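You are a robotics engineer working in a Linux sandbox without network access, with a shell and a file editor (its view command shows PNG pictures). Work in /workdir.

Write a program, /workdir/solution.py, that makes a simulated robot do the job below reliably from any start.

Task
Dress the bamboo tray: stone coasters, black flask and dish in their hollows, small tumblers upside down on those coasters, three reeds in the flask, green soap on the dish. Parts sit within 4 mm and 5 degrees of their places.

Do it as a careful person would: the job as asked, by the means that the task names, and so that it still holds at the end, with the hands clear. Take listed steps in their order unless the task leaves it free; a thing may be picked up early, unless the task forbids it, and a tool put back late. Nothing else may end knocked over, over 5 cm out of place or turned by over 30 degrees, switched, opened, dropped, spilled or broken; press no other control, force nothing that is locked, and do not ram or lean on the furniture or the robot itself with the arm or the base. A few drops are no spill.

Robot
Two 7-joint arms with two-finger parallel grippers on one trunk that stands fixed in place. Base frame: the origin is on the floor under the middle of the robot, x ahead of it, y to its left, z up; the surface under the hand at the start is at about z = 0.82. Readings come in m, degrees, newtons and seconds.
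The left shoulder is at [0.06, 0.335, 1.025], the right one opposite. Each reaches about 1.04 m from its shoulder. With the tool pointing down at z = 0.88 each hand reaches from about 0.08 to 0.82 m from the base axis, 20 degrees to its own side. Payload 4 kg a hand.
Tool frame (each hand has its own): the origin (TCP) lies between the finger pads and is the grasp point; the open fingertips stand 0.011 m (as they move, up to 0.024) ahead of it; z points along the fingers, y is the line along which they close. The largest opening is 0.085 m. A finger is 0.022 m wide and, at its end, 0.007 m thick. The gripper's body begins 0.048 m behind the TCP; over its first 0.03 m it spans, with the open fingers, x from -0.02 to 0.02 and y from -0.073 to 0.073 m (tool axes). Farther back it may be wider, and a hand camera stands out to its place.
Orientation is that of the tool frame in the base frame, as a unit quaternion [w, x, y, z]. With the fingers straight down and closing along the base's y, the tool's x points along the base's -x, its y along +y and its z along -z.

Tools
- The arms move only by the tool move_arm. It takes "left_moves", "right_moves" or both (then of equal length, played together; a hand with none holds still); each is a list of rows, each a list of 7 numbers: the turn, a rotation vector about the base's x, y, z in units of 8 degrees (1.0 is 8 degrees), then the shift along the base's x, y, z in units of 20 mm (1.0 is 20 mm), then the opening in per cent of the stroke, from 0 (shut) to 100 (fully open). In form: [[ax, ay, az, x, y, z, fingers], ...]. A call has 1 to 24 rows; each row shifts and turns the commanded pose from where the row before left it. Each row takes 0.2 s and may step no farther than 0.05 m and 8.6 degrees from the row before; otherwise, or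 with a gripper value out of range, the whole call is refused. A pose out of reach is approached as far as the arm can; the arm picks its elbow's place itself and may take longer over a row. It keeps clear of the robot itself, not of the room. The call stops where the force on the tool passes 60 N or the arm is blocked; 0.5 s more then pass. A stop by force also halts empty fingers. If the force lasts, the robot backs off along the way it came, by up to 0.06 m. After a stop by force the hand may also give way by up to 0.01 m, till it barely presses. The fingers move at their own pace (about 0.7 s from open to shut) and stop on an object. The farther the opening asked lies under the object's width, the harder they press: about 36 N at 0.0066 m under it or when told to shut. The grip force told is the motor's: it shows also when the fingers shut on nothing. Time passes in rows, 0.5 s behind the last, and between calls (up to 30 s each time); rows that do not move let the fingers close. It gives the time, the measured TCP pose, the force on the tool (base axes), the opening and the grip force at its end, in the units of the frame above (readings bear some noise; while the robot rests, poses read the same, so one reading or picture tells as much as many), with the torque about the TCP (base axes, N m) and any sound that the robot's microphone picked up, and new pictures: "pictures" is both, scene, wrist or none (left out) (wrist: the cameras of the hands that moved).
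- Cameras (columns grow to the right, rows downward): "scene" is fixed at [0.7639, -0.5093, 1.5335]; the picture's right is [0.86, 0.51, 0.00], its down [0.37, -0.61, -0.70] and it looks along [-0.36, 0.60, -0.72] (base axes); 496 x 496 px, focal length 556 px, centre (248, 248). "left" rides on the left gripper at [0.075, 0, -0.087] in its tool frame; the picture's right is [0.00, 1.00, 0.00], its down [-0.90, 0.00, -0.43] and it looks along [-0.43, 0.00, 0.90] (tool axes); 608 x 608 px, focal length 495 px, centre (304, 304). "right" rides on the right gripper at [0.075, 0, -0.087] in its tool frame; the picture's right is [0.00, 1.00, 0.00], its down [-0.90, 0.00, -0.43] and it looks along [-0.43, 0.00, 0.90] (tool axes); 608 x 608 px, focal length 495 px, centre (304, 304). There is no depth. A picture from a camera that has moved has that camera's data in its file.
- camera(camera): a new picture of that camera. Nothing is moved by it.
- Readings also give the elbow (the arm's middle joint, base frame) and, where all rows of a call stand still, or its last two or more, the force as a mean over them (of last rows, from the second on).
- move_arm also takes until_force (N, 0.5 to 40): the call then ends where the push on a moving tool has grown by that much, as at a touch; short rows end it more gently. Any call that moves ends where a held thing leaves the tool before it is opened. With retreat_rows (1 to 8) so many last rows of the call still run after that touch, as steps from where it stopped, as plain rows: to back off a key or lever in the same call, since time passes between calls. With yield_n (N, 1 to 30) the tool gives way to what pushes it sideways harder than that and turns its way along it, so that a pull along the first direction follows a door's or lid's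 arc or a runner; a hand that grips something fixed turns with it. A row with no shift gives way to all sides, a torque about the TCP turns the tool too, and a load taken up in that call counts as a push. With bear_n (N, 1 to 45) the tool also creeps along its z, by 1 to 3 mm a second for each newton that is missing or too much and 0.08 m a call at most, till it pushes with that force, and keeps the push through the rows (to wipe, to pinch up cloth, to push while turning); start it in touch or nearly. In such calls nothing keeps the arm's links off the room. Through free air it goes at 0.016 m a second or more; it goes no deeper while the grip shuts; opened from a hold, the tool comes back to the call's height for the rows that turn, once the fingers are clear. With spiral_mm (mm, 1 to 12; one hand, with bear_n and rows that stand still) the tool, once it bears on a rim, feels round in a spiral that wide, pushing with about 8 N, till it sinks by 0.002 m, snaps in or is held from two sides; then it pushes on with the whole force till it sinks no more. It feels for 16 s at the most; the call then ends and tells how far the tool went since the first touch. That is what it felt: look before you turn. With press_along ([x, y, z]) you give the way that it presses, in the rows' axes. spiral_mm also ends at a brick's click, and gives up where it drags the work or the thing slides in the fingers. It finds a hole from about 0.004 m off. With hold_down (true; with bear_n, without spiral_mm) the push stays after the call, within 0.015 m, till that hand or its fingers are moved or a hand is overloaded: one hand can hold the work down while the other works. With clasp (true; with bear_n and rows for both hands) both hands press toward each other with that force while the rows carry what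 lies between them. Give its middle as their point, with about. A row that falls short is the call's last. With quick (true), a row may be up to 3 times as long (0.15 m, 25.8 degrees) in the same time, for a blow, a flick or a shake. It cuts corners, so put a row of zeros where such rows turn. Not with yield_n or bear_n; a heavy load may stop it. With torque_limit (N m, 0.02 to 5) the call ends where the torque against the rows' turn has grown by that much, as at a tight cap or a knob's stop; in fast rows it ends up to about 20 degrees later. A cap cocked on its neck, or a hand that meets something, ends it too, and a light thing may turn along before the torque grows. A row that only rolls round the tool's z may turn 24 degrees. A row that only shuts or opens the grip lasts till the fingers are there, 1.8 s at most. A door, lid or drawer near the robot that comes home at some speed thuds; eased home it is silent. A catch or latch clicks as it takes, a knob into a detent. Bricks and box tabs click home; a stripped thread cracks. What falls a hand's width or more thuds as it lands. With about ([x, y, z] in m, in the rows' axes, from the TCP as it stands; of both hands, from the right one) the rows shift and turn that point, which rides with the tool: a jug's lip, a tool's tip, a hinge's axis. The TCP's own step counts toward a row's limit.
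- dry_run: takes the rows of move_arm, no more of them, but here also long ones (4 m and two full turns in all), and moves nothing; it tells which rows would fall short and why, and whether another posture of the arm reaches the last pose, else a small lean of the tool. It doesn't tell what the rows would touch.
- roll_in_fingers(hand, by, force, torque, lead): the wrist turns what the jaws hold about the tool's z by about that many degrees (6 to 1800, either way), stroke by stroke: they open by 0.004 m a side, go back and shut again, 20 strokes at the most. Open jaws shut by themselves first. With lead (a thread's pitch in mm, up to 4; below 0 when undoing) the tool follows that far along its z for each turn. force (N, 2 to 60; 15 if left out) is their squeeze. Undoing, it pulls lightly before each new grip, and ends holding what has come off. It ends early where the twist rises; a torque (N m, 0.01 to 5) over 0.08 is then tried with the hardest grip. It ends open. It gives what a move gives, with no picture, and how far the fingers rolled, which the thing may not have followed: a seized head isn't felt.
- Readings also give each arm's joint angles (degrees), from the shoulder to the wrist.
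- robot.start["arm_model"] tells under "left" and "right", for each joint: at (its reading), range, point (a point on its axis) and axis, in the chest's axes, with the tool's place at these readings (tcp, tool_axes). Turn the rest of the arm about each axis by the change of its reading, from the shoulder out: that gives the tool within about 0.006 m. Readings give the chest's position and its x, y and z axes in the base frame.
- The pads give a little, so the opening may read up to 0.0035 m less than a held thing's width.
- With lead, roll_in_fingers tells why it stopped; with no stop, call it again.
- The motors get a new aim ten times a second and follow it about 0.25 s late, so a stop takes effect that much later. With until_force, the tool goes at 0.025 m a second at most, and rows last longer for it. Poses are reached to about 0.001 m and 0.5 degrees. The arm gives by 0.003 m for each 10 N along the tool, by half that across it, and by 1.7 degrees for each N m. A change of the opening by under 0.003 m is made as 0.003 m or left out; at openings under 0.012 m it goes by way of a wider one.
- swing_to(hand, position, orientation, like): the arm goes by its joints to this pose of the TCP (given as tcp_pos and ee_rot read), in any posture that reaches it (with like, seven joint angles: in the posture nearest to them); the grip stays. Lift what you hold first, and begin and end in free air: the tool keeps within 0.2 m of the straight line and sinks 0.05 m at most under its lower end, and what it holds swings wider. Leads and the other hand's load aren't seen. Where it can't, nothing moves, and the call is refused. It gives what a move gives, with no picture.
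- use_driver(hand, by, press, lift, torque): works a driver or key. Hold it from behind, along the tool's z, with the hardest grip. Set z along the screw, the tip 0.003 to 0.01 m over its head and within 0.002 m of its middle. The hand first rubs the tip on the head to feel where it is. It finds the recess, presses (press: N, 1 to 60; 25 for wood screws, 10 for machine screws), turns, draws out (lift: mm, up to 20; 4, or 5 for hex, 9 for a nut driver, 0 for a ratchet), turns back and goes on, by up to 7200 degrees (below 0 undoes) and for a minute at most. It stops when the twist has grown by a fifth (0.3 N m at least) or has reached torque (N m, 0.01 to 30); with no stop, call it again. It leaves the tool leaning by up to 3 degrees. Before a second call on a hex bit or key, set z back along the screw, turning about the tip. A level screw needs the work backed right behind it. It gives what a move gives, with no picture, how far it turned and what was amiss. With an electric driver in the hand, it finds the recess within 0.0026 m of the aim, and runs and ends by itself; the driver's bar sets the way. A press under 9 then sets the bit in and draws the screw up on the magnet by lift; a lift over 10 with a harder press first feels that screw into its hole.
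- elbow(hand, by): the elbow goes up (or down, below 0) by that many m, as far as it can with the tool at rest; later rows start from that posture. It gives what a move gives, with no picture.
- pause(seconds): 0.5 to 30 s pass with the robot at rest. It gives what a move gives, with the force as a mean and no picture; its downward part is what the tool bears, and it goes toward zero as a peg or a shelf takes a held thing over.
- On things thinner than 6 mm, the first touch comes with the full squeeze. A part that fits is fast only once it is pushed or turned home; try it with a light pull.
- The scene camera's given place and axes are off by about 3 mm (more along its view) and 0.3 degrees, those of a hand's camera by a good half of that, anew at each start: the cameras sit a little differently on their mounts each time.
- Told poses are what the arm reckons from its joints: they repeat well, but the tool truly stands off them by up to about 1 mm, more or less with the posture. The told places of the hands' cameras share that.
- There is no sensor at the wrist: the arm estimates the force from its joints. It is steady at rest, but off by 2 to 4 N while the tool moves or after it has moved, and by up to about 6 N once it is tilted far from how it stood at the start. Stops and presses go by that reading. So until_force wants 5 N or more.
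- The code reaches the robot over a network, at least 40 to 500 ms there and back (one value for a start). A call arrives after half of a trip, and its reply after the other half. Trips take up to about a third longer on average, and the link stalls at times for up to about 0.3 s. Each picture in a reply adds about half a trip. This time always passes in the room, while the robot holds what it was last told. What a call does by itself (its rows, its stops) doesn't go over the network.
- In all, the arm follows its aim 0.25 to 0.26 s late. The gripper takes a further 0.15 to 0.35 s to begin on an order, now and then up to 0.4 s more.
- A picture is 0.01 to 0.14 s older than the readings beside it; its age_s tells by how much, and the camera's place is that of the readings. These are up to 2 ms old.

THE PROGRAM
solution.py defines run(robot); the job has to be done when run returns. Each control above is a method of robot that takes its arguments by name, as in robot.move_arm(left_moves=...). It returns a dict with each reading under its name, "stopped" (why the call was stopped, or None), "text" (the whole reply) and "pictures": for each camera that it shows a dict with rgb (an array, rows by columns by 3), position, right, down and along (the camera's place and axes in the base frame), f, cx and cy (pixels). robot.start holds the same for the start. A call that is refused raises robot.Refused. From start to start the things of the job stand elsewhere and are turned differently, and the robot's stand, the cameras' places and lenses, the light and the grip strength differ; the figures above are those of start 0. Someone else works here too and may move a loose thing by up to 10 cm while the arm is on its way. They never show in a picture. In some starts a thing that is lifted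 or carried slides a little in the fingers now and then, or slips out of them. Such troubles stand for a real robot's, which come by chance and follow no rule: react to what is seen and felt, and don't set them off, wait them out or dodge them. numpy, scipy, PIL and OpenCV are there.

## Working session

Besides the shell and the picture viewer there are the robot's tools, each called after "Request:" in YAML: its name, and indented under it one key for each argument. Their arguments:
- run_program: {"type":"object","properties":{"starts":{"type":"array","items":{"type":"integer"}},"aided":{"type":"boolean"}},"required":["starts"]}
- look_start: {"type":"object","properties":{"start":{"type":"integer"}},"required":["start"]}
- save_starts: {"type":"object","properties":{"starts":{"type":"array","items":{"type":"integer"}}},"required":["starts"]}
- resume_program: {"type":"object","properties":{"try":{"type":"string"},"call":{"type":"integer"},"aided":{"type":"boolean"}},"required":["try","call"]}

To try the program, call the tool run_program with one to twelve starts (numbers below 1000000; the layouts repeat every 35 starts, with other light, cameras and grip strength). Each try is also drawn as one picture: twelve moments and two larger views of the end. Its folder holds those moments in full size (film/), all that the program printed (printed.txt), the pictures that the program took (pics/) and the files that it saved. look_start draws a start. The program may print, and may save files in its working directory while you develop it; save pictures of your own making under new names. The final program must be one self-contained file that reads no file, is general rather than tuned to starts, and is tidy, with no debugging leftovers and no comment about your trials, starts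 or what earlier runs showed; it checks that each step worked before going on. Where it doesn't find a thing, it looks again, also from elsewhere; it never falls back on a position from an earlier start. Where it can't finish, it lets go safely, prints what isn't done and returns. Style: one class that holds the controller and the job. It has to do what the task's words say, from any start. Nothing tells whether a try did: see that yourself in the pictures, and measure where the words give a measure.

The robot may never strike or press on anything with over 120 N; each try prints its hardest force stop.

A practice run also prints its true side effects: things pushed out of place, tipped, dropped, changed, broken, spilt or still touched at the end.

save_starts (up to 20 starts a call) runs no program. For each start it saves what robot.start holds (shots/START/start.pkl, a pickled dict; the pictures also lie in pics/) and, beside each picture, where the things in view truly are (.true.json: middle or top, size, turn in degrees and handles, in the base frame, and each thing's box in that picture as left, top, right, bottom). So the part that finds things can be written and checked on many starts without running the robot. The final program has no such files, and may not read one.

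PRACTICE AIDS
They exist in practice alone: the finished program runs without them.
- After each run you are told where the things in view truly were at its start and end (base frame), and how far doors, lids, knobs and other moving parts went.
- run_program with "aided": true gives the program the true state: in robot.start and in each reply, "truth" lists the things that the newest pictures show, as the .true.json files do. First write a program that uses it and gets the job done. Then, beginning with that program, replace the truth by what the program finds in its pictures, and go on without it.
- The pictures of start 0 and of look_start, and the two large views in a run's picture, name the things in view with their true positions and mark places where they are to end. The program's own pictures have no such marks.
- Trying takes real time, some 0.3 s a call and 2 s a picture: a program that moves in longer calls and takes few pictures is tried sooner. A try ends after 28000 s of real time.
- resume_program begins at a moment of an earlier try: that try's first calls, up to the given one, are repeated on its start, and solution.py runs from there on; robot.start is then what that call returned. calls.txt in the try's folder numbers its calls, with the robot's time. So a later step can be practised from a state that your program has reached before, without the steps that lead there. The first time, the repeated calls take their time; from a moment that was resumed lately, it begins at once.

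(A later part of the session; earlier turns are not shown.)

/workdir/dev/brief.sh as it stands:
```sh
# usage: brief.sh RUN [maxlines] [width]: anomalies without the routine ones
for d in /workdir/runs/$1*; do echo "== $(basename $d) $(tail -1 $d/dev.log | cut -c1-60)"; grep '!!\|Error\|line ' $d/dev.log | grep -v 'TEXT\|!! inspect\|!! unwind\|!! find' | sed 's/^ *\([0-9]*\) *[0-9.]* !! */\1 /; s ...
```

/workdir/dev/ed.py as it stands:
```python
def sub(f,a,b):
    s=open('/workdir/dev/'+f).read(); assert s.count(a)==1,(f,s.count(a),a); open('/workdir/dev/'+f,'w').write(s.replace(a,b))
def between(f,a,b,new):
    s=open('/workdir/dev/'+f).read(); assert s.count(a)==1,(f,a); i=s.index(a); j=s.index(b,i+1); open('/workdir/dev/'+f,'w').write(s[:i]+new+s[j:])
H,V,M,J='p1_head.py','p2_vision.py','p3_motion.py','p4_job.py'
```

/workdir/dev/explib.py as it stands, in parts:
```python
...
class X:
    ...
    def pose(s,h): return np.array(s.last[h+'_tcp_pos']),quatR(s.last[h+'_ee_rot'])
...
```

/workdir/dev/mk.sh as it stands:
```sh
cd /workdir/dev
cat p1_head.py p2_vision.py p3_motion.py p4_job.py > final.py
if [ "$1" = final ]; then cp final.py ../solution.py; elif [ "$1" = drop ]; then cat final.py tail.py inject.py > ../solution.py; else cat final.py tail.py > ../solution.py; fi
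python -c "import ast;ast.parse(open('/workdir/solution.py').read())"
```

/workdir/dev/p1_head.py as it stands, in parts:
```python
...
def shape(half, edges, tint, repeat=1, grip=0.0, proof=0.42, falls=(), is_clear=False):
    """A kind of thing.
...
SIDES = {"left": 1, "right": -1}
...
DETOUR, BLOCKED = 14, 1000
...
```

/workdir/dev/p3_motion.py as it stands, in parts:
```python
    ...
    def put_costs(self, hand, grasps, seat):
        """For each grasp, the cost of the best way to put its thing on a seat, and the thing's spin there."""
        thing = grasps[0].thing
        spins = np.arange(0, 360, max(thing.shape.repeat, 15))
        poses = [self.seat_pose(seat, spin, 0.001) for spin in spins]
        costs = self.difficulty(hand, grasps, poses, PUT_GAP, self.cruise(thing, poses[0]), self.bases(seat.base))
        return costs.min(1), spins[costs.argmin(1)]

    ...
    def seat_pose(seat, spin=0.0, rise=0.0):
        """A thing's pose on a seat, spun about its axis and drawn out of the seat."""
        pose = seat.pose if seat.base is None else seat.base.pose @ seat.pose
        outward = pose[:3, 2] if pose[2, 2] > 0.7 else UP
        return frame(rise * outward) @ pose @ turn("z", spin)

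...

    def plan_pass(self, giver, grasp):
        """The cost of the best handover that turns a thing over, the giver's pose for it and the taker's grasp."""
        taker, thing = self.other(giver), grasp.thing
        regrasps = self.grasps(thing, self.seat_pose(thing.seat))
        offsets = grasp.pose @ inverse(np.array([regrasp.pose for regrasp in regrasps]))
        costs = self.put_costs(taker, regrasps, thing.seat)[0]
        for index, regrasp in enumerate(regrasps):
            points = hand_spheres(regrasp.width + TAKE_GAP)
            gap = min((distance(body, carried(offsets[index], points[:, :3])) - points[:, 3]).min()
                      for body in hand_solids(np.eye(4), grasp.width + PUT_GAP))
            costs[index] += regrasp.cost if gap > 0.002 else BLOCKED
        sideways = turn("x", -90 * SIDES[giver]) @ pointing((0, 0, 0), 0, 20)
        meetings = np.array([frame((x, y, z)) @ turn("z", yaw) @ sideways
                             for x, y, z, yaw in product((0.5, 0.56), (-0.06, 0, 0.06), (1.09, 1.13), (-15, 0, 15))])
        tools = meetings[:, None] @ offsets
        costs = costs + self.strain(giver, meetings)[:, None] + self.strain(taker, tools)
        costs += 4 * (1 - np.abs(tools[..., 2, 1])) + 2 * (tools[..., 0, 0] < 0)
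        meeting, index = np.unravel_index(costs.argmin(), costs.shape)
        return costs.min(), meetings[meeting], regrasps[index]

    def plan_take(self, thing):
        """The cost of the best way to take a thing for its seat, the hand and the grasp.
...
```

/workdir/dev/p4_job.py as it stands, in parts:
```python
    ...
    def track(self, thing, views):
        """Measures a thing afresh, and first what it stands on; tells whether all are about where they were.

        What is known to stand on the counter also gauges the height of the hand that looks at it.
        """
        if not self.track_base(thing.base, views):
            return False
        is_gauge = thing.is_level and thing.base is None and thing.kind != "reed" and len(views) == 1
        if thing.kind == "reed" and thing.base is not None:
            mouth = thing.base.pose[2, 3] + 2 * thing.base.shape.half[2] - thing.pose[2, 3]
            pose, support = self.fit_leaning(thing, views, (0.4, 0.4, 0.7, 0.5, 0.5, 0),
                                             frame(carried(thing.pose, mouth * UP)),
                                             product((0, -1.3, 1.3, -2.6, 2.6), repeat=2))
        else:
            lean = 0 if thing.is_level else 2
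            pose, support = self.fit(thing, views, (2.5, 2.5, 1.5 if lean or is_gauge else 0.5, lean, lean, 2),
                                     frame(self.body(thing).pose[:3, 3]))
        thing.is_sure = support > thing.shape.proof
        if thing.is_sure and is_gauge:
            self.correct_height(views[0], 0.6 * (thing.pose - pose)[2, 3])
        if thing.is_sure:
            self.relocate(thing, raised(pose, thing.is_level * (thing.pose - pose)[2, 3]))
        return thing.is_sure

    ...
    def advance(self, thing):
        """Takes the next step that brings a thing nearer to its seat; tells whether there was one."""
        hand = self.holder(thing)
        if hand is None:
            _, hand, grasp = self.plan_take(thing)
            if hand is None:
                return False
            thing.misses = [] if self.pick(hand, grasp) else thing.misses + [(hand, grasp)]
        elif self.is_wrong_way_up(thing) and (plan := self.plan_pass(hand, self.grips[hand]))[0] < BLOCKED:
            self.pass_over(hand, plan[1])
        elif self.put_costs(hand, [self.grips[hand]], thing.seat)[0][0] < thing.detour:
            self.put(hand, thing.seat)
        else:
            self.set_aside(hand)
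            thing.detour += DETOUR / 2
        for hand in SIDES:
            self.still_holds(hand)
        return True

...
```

```bash
cd /workdir/dev; sh brief.sh 021_start55 22 140; sh brief.sh 021_start60 16 140; sh brief.sh 021_start61 30 140; sh brief.sh 021_start63 40 140; sh brief.sh 021_start58 10 120;  sh brief.sh 021_start59 10 120
```

```text
== 021_start55 510 1512.1 END
74 INJECT flask carry [738.4 53.3 954.5] tilt 0
77 LANDED [([0.687, 0.088, 0.838], 90)]
77 put ended holding
81 confirm failed flask views 2 tint False
81 search flask 0.73 [722.6 79.6 838. ] t90 E[ 1.6 -0.4 0. ] T90; 0.61 [664.1 93.3 838. ] t90 ; 0.30 [800.4 -11.8 862. ] t90 ;
83 plan flask right cost 16.1 w 54 at [722.4 79.6 838. ] az 167 lean -15
130 move right False miss [-9. -7.2 3.5] [ 11.1 -14.8 -0. ]
130 INJECT tumbler lift [586.6 141.1 902. ] tilt 15
133 LANDED [([0.554, 0.253, 0.859], 0), ([7.584, -19.809, -59.997], 85)]
133 pick -> False
137 search tumbler 0.19 [583.2 83.3 846.8] t89 E[ -9.8 -170.1 -11.2] T0; 0.16 [585. 34.3 867.7] t86 ; 0.13 [584.1 -15.8 846.2] t87 ;
139 route -> None
141 route -> None
141 route -> None
143 route -> None
155 search tumbler 0.25 [764.2 -74.7 859.1] t72 E[ 210.3 -290.7 12.4] T0; 0.22 [805.4 -23.2 876.5] t104 ; 0.17 [757. 267.5 844. ] t0 ;
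158 confirm failed tumbler views 1 tint True
160 confirm failed tumbler views 1 tint True
178 search tumbler 0.23 [767.7 -59.7 870.8] t89 E[ 213.1 -273.8 12.8] T0; 0.21 [764.8 -74.6 870.8] t89 ; 0.19 [780.7 228. 915.4] t175 ;
181 plan tumbler right cost 22.7 w 56 at [762.5 -64.2 870.8] az 87 lean 71
183 confirm failed tumbler views 1 tint True
184 pick -> False
== 021_start60 477 1209.9 END
49 confirm failed coaster views 1 tint True
50 pick -> False
52 confirm failed coaster views 1 tint True
56 search coaster 0.86 [588.4 65.4 820. ] t0 E[0.4 0.4 0.5] T0;
87 INJECT flask lift [489.5 117.2 892.2] tilt 27
90 LANDED []
90 pick -> False
94 search flask 0.30 [656.5 50.2 862. ] t90 E[-6806.5 21057.2 60838. ] T48; 0.29 [335.1 245.6 838. ] t90 ; 0.25 [386.5 222.8 847. ] t90 ;
96 confirm failed flask views 1 tint True
98 route -> None
100 route -> None
100 route -> None
102 route -> None
114 search flask 0.26 [677.8 33. 862. ] t90 ; 0.25 [ 891.2 -516.7 838. ] t90 ; 0.23 [662.1 36.9 851.1] t75 ;
116 confirm failed flask views 1 tint True
119 confirm failed flask views 1 tint False
== 021_start61 415 1036.6 END
69 INJECT flask carry [660.3 -12.5 954. ] tilt 0
72 LANDED [([0.726, -0.014, 0.852], 90)]
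72 put ended holding
76 confirm failed flask views 2 tint False
76 search flask 0.61 [691.8 -13.6 852. ] t90 E[ 0.7 -1.6 0. ] T90; 0.41 [752. -17. 852.] t90 ; 0.29 [657.9 -75.8 862.8] t90 ;
78 plan flask left cost 28.5 w 54 at [691.1 -13.2 852. ] az -3 lean 25
86 set_aside left
105 SLIP [[0.5018, -0.224, 0.9098]]
105 move right False miss [ -0.5 0.1 -40.8] [0. 0. 0.]
105 pick -> False
109 search flask 0.58 [ 501.9 -178.3 838. ] t90 E[ 1.3 -1.3 0. ] T90; 0.48 [ 502.4 -233.1 838. ] t90 ; 0.13 [431.8 33.8 886.4] t110 ;
222 INJECT reed lift [ 599.1 -146.8 947.7] tilt 2
225 LANDED [([0.596, -0.08, 0.911], 2), ([0.595, -0.112, 0.911], 2), ([0.501, -0.124, 0.841], 102)]
225 pick -> False
229 confirm failed reed views 2 tint True
229 search reed 0.38 [404.8 -32.9 823. ] t90 E[-96.6 6.1 -18. ] T102; 0.38 [404.7 -58.5 823. ] t90 ; 0.37 [404.6 -74.1 823. ] t90 ;
231 confirm failed reed views 1 tint False
233 confirm failed reed views 1 tint False
237 confirm failed reed views 1 tint False
238 pick -> False
240 confirm failed reed views 1 tint False
247 search reed 0.41 [ 583.6 -138. 823. ] t90 E[ 0.2 6.9 -18. ] T102; 0.34 [403. 10.9 823. ] t90 ; 0.33 [402.9 -19.4 823. ] t90 ;
263 put ended holding
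264 SLIP [[0.5945, -0.4044, 1.1344]]
264 move right False miss [174.5 235.6 -45.3] [ -8. -17.5 -3.9]
264 confirm failed tray views 0 tint False
269 search tray 0.82 [685.7 48.8 820. ] t0 E[ 0.7 -1.2 0. ] T0; 0.45 [685.7 132.9 820. ] t0 ; 0.41 [685.7 -34.5 820. ] t0 ;
280 search reed 0.47 [631.7 177.9 847. ] t90 E[ 35.5 172.9 -64. ] T2; 0.46 [ 630.6 -108. 847. ] t90 ; 0.39 [743.4 187.2 823. ] t90 ;
282 confirm failed reed views 1 tint False
284 plan reed left cost 24.0 w 6 at [ 633.4 -105.8 847. ] az -90 lean 10
== 021_start63 946 2142.7 END
72 move right False miss [-6.1 -3.3 0.3] [ 7.6 -11.3 -0.1]
72 INJECT flask lift [ 726.5 -306.7 893.6] tilt 19
75 LANDED [([0.637, -0.31, 0.838], 90)]
75 pick -> False
79 search flask 0.61 [ 669.7 -324.2 838. ] t90 E[ 0.5 -0.5 -0. ] T90; 0.44 [ 614.4 -300.6 838. ] t90 ;
127 move right False miss [-5.9 0.5 0.1] [-2.2 -6.8 0.3]
127 INJECT tumbler lift [577.8 122.4 894.1] tilt 23
130 LANDED [([0.57, -0.046, 0.859], 0)]
130 pick -> False
134 search tumbler 0.32 [584.2 263.7 846.8] t88 E[-24.8 309.5 -11.2] T0; 0.29 [584.2 189.9 846.8] t88 ; 0.28 [584.2 207.7 846.8] t88 ;
136 confirm failed tumbler views 1 tint True
138 route -> None
140 route -> None
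154 search tumbler 0.24 [ 768.4 -167.6 834. ] t0 E[ 198.4 -121.6 14. ] T0; 0.21 [ 748.7 -167.3 844. ] t0 ; 0.20 [ 743. -168.8 870.8] t88 ;
156 confirm failed tumbler views 1 tint True
177 search tumbler 0.26 [ 730.7 -167.8 870.8] t89 E[ 199.6 -123.6 12.8] T0; 0.24 [802.1 57.6 887.2] t104 ; 0.23 [802.5 5.9 886.1] t104 ;
179 plan tumbler right cost 30.0 w 56 at [ 733.5 -170.5 870.8] az -2 lean 19
181 confirm failed tumbler views 1 tint True
182 pick -> False
184 plan tumbler right cost 33.0 w 56 at [ 734.2 -171.4 870.8] az -2 lean 11
186 confirm failed tumbler views 1 tint True
187 pick -> False
189 plan tumbler right cost 36.0 w 56 at [ 734.5 -171.2 870.8] az -2 lean 11
191 confirm failed tumbler views 1 tint True
192 pick -> False
194 confirm failed tumbler views 1 tint True
198 search tumbler 0.32 [ 813.5 -175.5 867.1] t93 E[ 204.5 -129.6 6.1] T0; 0.30 [743.9 -41.8 858.3] t73 ; 0.27 [813.3 -20.9 863. ] t93 ;
200 plan tumbler right cost 30.3 w 56 at [ 814.6 -170.4 865.7] az 3 lean 12
202 confirm failed tumbler views 1 tint True
203 pick -> False
205 plan tumbler right cost 33.7 w 56 at [ 814.9 -170.1 863.7] az 3 lean 11
207 confirm failed tumbler views 1 tint True
208 pick -> False
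210 plan tumbler right cost 37.2 w 56 at [ 817.7 -173.9 861.8] az 0 lean 13
212 confirm failed tumbler views 1 tint True
213 pick -> False
215 plan tumbler right cost 39.8 w 56 at [ 818.3 -174.1 863. ] az 0 lean 13
217 confirm failed tumbler views 1 tint True
218 pick -> False
220 plan tumbler right cost 42.6 w 56 at [ 818.7 -174.2 863.8] az 0 lean 19
== 021_start58 283 748.4 END
73 INJECT flask carry [619. -23.4 954.4] tilt 0
76 LANDED [([0.544, -0.028, 0.838], 90)]
76 put ended holding
80 search flask 0.60 [578.3 -28.8 838. ] t90 E[-0.7 -0.1 0. ] T90; 0.48 [518.4 -27.4 838. ] t90 ; 0.37 [642.1 123.1 862.
83 route -> None
85 route -> None
85 pick -> False
85 route -> None
87 route -> None
87 pick -> False
== 021_start59 296 688.5 END
28 confirm failed coaster views 1 tint True
29 pick -> False
31 confirm failed coaster views 1 tint True
35 search coaster 0.84 [657.8 359.2 820. ] t0 E[-0.2 1.2 0.5] T0;
82 INJECT flask lift [ 456. -181.5 891. ] tilt 30
85 LANDED [([0.451, -0.171, 0.855], 0)]
85 pick -> False
92 search flask 0.63 [ 450.5 -170.7 820. ] t0 E[-0.5 0.3 0. ] T0; 0.35 [ 473.4 -171.4 838. ] t90 ; 0.25 [ 460.8 -212.1 8
262 INJECT soap carry [ 666.5 -162.1 928.8] tilt 0
265 LANDED [([0.632, -0.159, 0.837], 30)]
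```

```bash
cd /workdir/dev; grep -n "soap" ../runs/021_start63/dev.log | grep -v " fit " | cut -c1-150 | head -24; echo; grep "fit tumbler" ../runs/021_start63/dev.log | awk '$1>150' | awk '{printf "%s:%s ", $1,$5}' | cut -c1-900; echo; python h6.py 0 2>&1 | tail -40 | cut -c1-170
```

```text
7: 20  46.1 search soap 0.63 [ 561.1 -139.7  820. ] t0 E[0.1 0.3 0.5] T0; 0.17 [844.9 436.6 820. ] t0 ;
260:339 851.9 !!plan soap left cost 14.0 w 42 at [ 561.1 -139.7  820. ] az -15 lean 18
261:339 851.9 pick left soap
273:356 883.5 !!plan soap left cost 21.0 w 42 at [569.5 -46.7 820. ] az -60 lean 18
274:356 883.5 pick left soap
288:373 911.9 !!plan soap left cost 28.0 w 42 at [569.9 -45.7 820. ] az -60 lean 18
289:373 911.9 pick left soap
302:390 940.1 !!plan soap left cost 35.0 w 42 at [570.  -46.3 820. ] az -60 lean 18
303:390 940.1 pick left soap
317:407 967.3 !!plan soap left cost 42.0 w 42 at [570.3 -46.9 820. ] az -60 lean 18
318:407 967.3 pick left soap
331:424 995.3 !!plan soap left cost 49.0 w 42 at [569.7 -46.4 820. ] az -60 lean 18
332:424 995.3 pick left soap
459:575 1376.9 !!plan soap left cost 56.0 w 42 at [570.6 -46.2 820. ] az -60 lean 18
460:575 1376.9 pick left soap
474:596 1416.4 !!plan soap left cost 63.0 w 42 at [569.8 -45.9 820. ] az -60 lean 18
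475:596 1416.4 pick left soap
489:613 1443.6 !!plan soap left cost 70.0 w 42 at [570.3 -46.  820. ] az -60 lean 18
490:613 1443.6 pick left soap
504:630 1470.7 !!plan soap left cost 77.0 w 42 at [570.2 -46.3 820. ] az -60 lean 18
505:630 1470.7 pick left soap
518:647 1497.8 !!plan soap left cost 84.0 w 42 at [570.8 -46.5 820. ] az -60 lean 18
519:647 1497.8 pick left soap
533:664 1525.5 !!plan soap left cost 91.0 w 42 at [569.5 -46.2 820. ] az -60 lean 18

156:0.31 179:0.40 181:0.27 184:0.38 186:0.26 189:0.40 191:0.27 194:0.37 200:0.44 202:0.28 205:0.44 207:0.31 210:0.56 212:0.30 215:0.58 217:0.34 220:0.57 222:0.32 225:0.57 227:0.32 230:0.57 232:0.32 235:0.56 237:0.32 240:0.57 244:0.73 246:0.69 252:0.62 255:0.56 257:0.50 265:0.59 267:0.57 272:0.60 272:0.07 446:0.57 446:0.29 450:0.54 452:0.31 457:0.54 461:0.56 463:0.55 472:0.44 476:0.58 478:0.57 487:0.54 491:0.53 493:0.57 496:0.59 498:0.56 507:0.56 511:0.60 513:0.60 516:0.58 518:0.51 527:0.52 532:0.40 534:0.38 541:0.53 545:0.58 547:0.57 552:0.34 555:0.43 557:0.32 560:0.43 564:0.53 566:0.56 575:0.54 686:0.56 686:0.34 690:0.39 692:0.44 699:0.55 701:0.41 703:0.36 706:0.55 711:0.54 713:0.54 720:0.42 724:0.59 726:0.57 735:0.55 740:0.56 742:0.56 749:0.43 756:0.54 758:0.53 767:0.55 769:0.43 771:0.36 774:0.54 779:0.58 781:0.55 788:0.44 790:0.34 793:0.43 797:0.57 799:0.54 808:0.52 812:0.56 814:0.60 

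Traceback (most recent call last):
  File "/workdir/dev/h6.py", line 6, in <module>
    L=load(r)
  File "/workdir/dev/dv.py", line 25, in load
    L=Record(**pickle.load(open(d+'/log.pkl','rb'))); L.dir=d
TypeError: types.SimpleNamespace() argument after ** must be a mapping, not list
```

```bash
cd /workdir/dev; cat h6.py | head -30; for r in 013 014 015 016 017 018 019; do python h6.py $r 2>&1 | cut -c1-170; done | tail -50
```

```text
# what became of things that slipped out
from dv import *
np.set_printoptions(precision=3)
for r in sorted(sum((glob.glob('/workdir/runs/%s*'%a) for a in sys.argv[1:]),[])):
    if not glob.glob(r+'/log.pkl'): continue
    L=load(r)
    for i,(n,a,rep) in enumerate(L.calls):
        if 'left the tool' in (rep.get('stopped') or ''):
            h='left' if 'left_moves' in a else 'right'; p=L.calls[i-1][2]; tcp=np.array(p[h+'_tcp_pos'])
            T=[t for t in p.get('truth') or [] if 'centre' in t]
            if not T: continue
            t0=min(T,key=lambda t:length(np.subtract(t['centre'],tcp)*(1,1,.3)))
            R=Rotation.from_quat(np.roll(p[h+'_ee_rot'],-1)).as_matrix()
            near=lambda rep:min([t for t in rep.get('truth') or [] if t['name']==t0['name']],key=lambda t:length(np.subtract(t['centre'],t0['centre'])),default=None)
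            t1,t2=near(rep),near(L.calls[min(i+4,len(L.calls)-1)][2])
            ax=unit(R[:,0]*(1,1,0)); d=lambda t:'-' if t is None else '%s T%d'%((np.subtract(t['centre'],t0['centre'])@np.c_[ax,np.cross(UP,ax),UP]*1000).round().astype(int),t['tilt'])
            print(r[14:],i,t0['name'][-7:],'lean %.0f'%np.degrees(np.arctan2(R[2,0],-R[2,2])),'dt %.1f'%(rep['time']-p['time']),'rise %.0f'%(1000*(rep[h+'_tcp_pos'][2]-tcp[2])),'w',p[h+'_gripper_width'],rep[h+'_gripper_width'],'F',p[h+'_finger_force'],rep[h+'_finger_force'],d(t1),d(t2))
print(rep['text'][:0])
013_start5 65 t flask lean 18 dt 2.2 rise 97 w 0.0541 0.0419 F 32.5 0.1 [-22 -80 -17] T90 [-22 -80 -17] T90
013_start5 118 ll dish lean 18 dt 1.6 rise 62 w 0.0762 0.0643 F 32.8 0.0 [-1 -1 -1] T0 [-1 -1 -1] T0

014_start10 103 tumbler lean 10 dt 1.4 rise 54 w 0.055 0.0435 F 32.0 0.1 [-1 -2  0] T0 [-1 -2  0] T0
014_start13 68 t flask lean 10 dt 1.8 rise 95 w 0.054 0.0424 F 40.6 0.0 [-145   21 -376] T82 [  5452 -21316 -60830] T45
014_start13 212 ll dish lean 10 dt 1.6 rise 79 w 0.056 0.0445 F 40.2 0.1 [ 2  3 -1] T0 [ 2  3 -1] T0
014_start67 131 tumbler lean 10 dt 1.3 rise 59 w 0.0551 0.0436 F 23.5 0.0 [-1  3  0] T0 [-1  3  0] T0

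Traceback (most recent call last):
  File "/workdir/dev/h6.py", line 18, in <module>
    print(rep['text'][:0])
          ^^^
NameError: name 'rep' is not defined. Did you mean: 'repr'?
Traceback (most recent call last):
  File "/workdir/dev/h6.py", line 18, in <module>
    print(rep['text'][:0])
          ^^^
NameError: name 'rep' is not defined. Did you mean: 'repr'?
017_start25 85 ll dish lean 10 dt 2.4 rise 0 w 0.076 0.0644 F 43.2 0.0 [  35   36 -100] T0 [  35   36 -100] T0
017_start46 86 ll dish lean 18 dt 1.8 rise 68 w 0.076 0.0644 F 32.6 0.1 [ 0 -4 -1] T0 [ 0 -4 -1] T0
017_start46 158 tumbler lean -171 dt 2.1 rise 1 w 0.0775 0.0461 F 0.1 0.2 [-5  1  3] T84 [ -19   99 -168] T34

018_start40 128 tumbler lean 10 dt 1.8 rise 73 w 0.0545 0.0432 F 21.6 0.1 [185  37   0] T0 [185  37   0] T0
018_start44 31 coaster lean 18 dt 1.7 rise 69 w 0.0632 0.0524 F 42.6 0.1 [ 1  1 -1] T0 [ 1  1 -1] T0
018_start44 164 tumbler lean 10 dt 1.5 rise 54 w 0.0552 0.0432 F 42.8 0.0 [2 0 0] T0 [2 0 0] T0

019_start75 36 coaster lean 10 dt 2.3 rise -1 w 0.0636 0.0523 F 45.2 0.0 [128 -44 -90] T0 [128 -44 -90] T0
```

```bash
cd /workdir/runs; for d in 020* 021* 013_start5; do awk -v d=$d '/!! inspect|^ *[0-9]+ +[0-9.]+ inspect/{k=$NF; f=1; next} f&&/ fit /&&$4==k{e=$0; sub(/.*tilt/,"",e); gsub(/ +/," ",e); if (e !~ /^ 0.0/) print substr(d,3),$1,$4,$5,e; f=0}' $d/dev.log; done | awk '{c[$1 $3]++; if (c[$1 $3]<=3) print}' | cut -c1-90
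```

```text
0_start52 78 flask 0.96  90.0 E[ 0.9 0.1 -0.3] T90
0_start52 146 tumbler 0.76  88.5 E[ 0.3 -0.5 -0. ] T88
0_start54 84 flask 0.91  90.0 E[-0.6 1.5 -0.5] T90
0_start55 84 flask 0.85  90.0 E[ 0.7 0.1 -0.2] T90
0_start55 330 tumbler 0.73  88.5 E[ 1.2 -0.5 0. ] T88
0_start55 473 flask 0.94  90.0 E[0.8 0. 0.2] T90
0_start55 557 tumbler 0.27  103.1 E[-14.4 77.5 -2.5] T180
0_start55 681 tumbler 0.32  99.9 E[ 19.6 -81. -20.3] T180
0_start56 102 flask 0.81  5.8 E[ 1.4 -2.3 0.4] T0
0_start58 87 flask 0.89  90.0 E[-0.1 -0.4 0. ] T90
1_start55 83 flask 0.95  90.0 E[ 1.3 -0.4 0.2] T90
1_start55 158 tumbler 0.32  73.5 E[ 210.7 -286.9 13.5] T0
1_start55 160 tumbler 0.33  104.2 E[ 217.4 -269.4 9.2] T0
1_start55 181 tumbler 0.40  88.5 E[ 210.2 -278.2 11.2] T0
1_start55 329 reed 0.75  3.6 E[ 1. 0.2 -0.2] T4
1_start58 82 flask 0.89  90.0 E[-0.3 -0.1 -0.3] T90
1_start59 271 soap 0.73  0.1 E[-0.2 0.2 1.7] T30
1_start60 96 flask 0.38  90.0 
1_start60 116 flask 0.35  90.0 
1_start60 119 flask 0.24  90.0 
1_start60 237 tumbler 0.68  88.5 E[ 0.1 0. -3.1] T88
1_start60 450 tumbler 0.70  180.0 E[-0.1 0.6 0.1] T180
1_start61 78 flask 0.96  90.0 E[ 0. -1.2 -0.1] T90
1_start61 111 flask 0.89  90.0 E[ 1.1 -1.4 0.1] T90
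1_start61 231 reed 0.49  90.0 E[-101.7 7. -18. ] T102
1_start61 233 reed 0.50  90.0 E[-98.2 -18.5 -17.9] T102
1_start61 235 reed 0.57  90.0 E[-98.2 -35.7 -17.9] T102
1_start63 81 flask 0.90  90.0 E[ 0.1 0. -0.7] T90
1_start63 136 tumbler 0.25  88.5 E[-20.8 314. -10.7] T0
1_start63 179 tumbler 0.40  88.5 E[ 202.4 -126.2 12.3] T0
1_start63 184 tumbler 0.38  88.5 E[ 203.2 -126.9 12.1] T0
3_start5 71 flask 0.69  90.0 E[ 0.1 0.9 -0. ] T90
```

```bash
cd /workdir/runs; for d in 020_start5[25] 021_start60; do grep " fit tumbler " $d/dev.log | grep "T88$\|T89$" | awk '{printf "%s:%s ", $1,$5}'; echo; done; grep -h " fit reed " 021_start61/dev.log | awk '$1>226 && $1<330 {printf "%s:%s:%s ", $1,$5,$NF}'; echo; awk '$1>=247 && $1<=264' 021_start61/dev.log | cut -c1-150 | head -24
```

```text
144:0.28 146:0.76 150:0.56 152:0.54 
328:0.25 330:0.73 333:0.59 335:0.60 
237:0.68 239:0.60 241:0.63 
229:0.13:T2 231:0.49:T102 233:0.50:T102 235:0.57:T102 237:0.50:T102 240:0.58:T102 249:0.63:T102 252:0.66:T102 254:0.48:T102 282:0.56:T2 284:0.47:T2 289:0.55:T2 292:0.52:T2 296:0.15:T2 298:0.96:T2 300:0.49:T2 302:0.82:T2 304:0.77:T2 323:0.94:T7 327:0.66:T2 329:0.69:T2 
247 615.8 !! search reed 0.41 [ 583.6 -138.   823. ] t90 E[  0.2   6.9 -18. ] T102; 0.34 [403.   10.9 823. ] t90 ; 0.33 [402.9 -19.4 823. ] t90 ;
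247 615.8 !! inspect reed
249 624.7    fit reed 0.63 [ 1.9 -7.9  0. ] [-0.  -0.  -4.6] tilt 90.0 E[  2.  -1. -18.] T102
249 624.7 plan reed right cost 5.5 w 6 at [ 583.5 -152.5  823. ] az 161 lean -25
249 624.7 pick right reed
252 631.9    fit reed 0.66 [0.2 0.5 0.1] [0.  0.  0.3] tilt 90.0 E[  2.2  -0.4 -17.9] T102
254 634.4    fit reed 0.48 [ 2.7 -1.8  0.1] [ 0.   0.  -0.2] tilt 90.0 E[  4.9  -2.2 -17.9] T102
256 637.1    feel True [0.2 0.3 1. ] F [-1.9, -1.2, -0.7]
257 639.3    fingers right -6.0 -> 0.0058 38.3 [-1.9, -1.0, -0.4]
258 641.5 put right 
261 653.4    fit reed* 0.65 [ 0.2  0.2 -4.4] [-0.  -2.3 -0.1] tilt 2.3 E[13.1 -7.7 -0.7] T13
263 657.3    fit tray 0.00 [0. 0. 0.] [-0.  0. -0.] tilt 0.0 E[ 2.2 -1.5  0. ] T0
263 657.3 !! put ended holding
263 657.3 inspect tray
264 657.3 !! SLIP [[0.5945, -0.4044, 1.1344]]
264 657.3 !! TEXT heard: thud, thud
264 661.8 !! move right False miss [174.5 235.6 -45.3] [ -8.  -17.5  -3.9] q [  0.6   7.   -0.7  95.5  24.1  44.  -37.5] model [-45.9   8.4  -0.   76.
264 661.8 !! confirm failed tray views 0 tint False
264 661.8 !! inspect -> False
264 661.8 !! find tray
```

```bash
cd /workdir/dev && python - <<'E'
from ed import *
sub(J,"        thing.is_sure = support > thing.shape.proof\n","        thing.is_sure = support > thing.shape.proof + 0.08 * (abs(pose[2, 2]) < 0.9 and not thing.kind == \"reed\")\n".replace('not thing.kind == "reed"','thing.kind != "reed"'))
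sub(M,'''    def plan_pass(self, giver, grasp):''','''    def has_room(self, thing):
        """Whether a hand can get at a thing's seat."""
        grasps = self.grasps(thing, self.seat_pose(thing.seat))
        return any(self.put_costs(hand, grasps, thing.seat)[0].min() < BLOCKED for hand in SIDES)

    def plan_pass(self, giver, grasp):''')
sub(J,'''            _, hand, grasp = self.plan_take(thing)
            if hand is None:
''','''            cost, hand, grasp = self.plan_take(thing)
            if hand is None or (cost > thing.detour and not self.has_room(thing)):
''')
E
sh mk.sh
```

```text
(no output)
```

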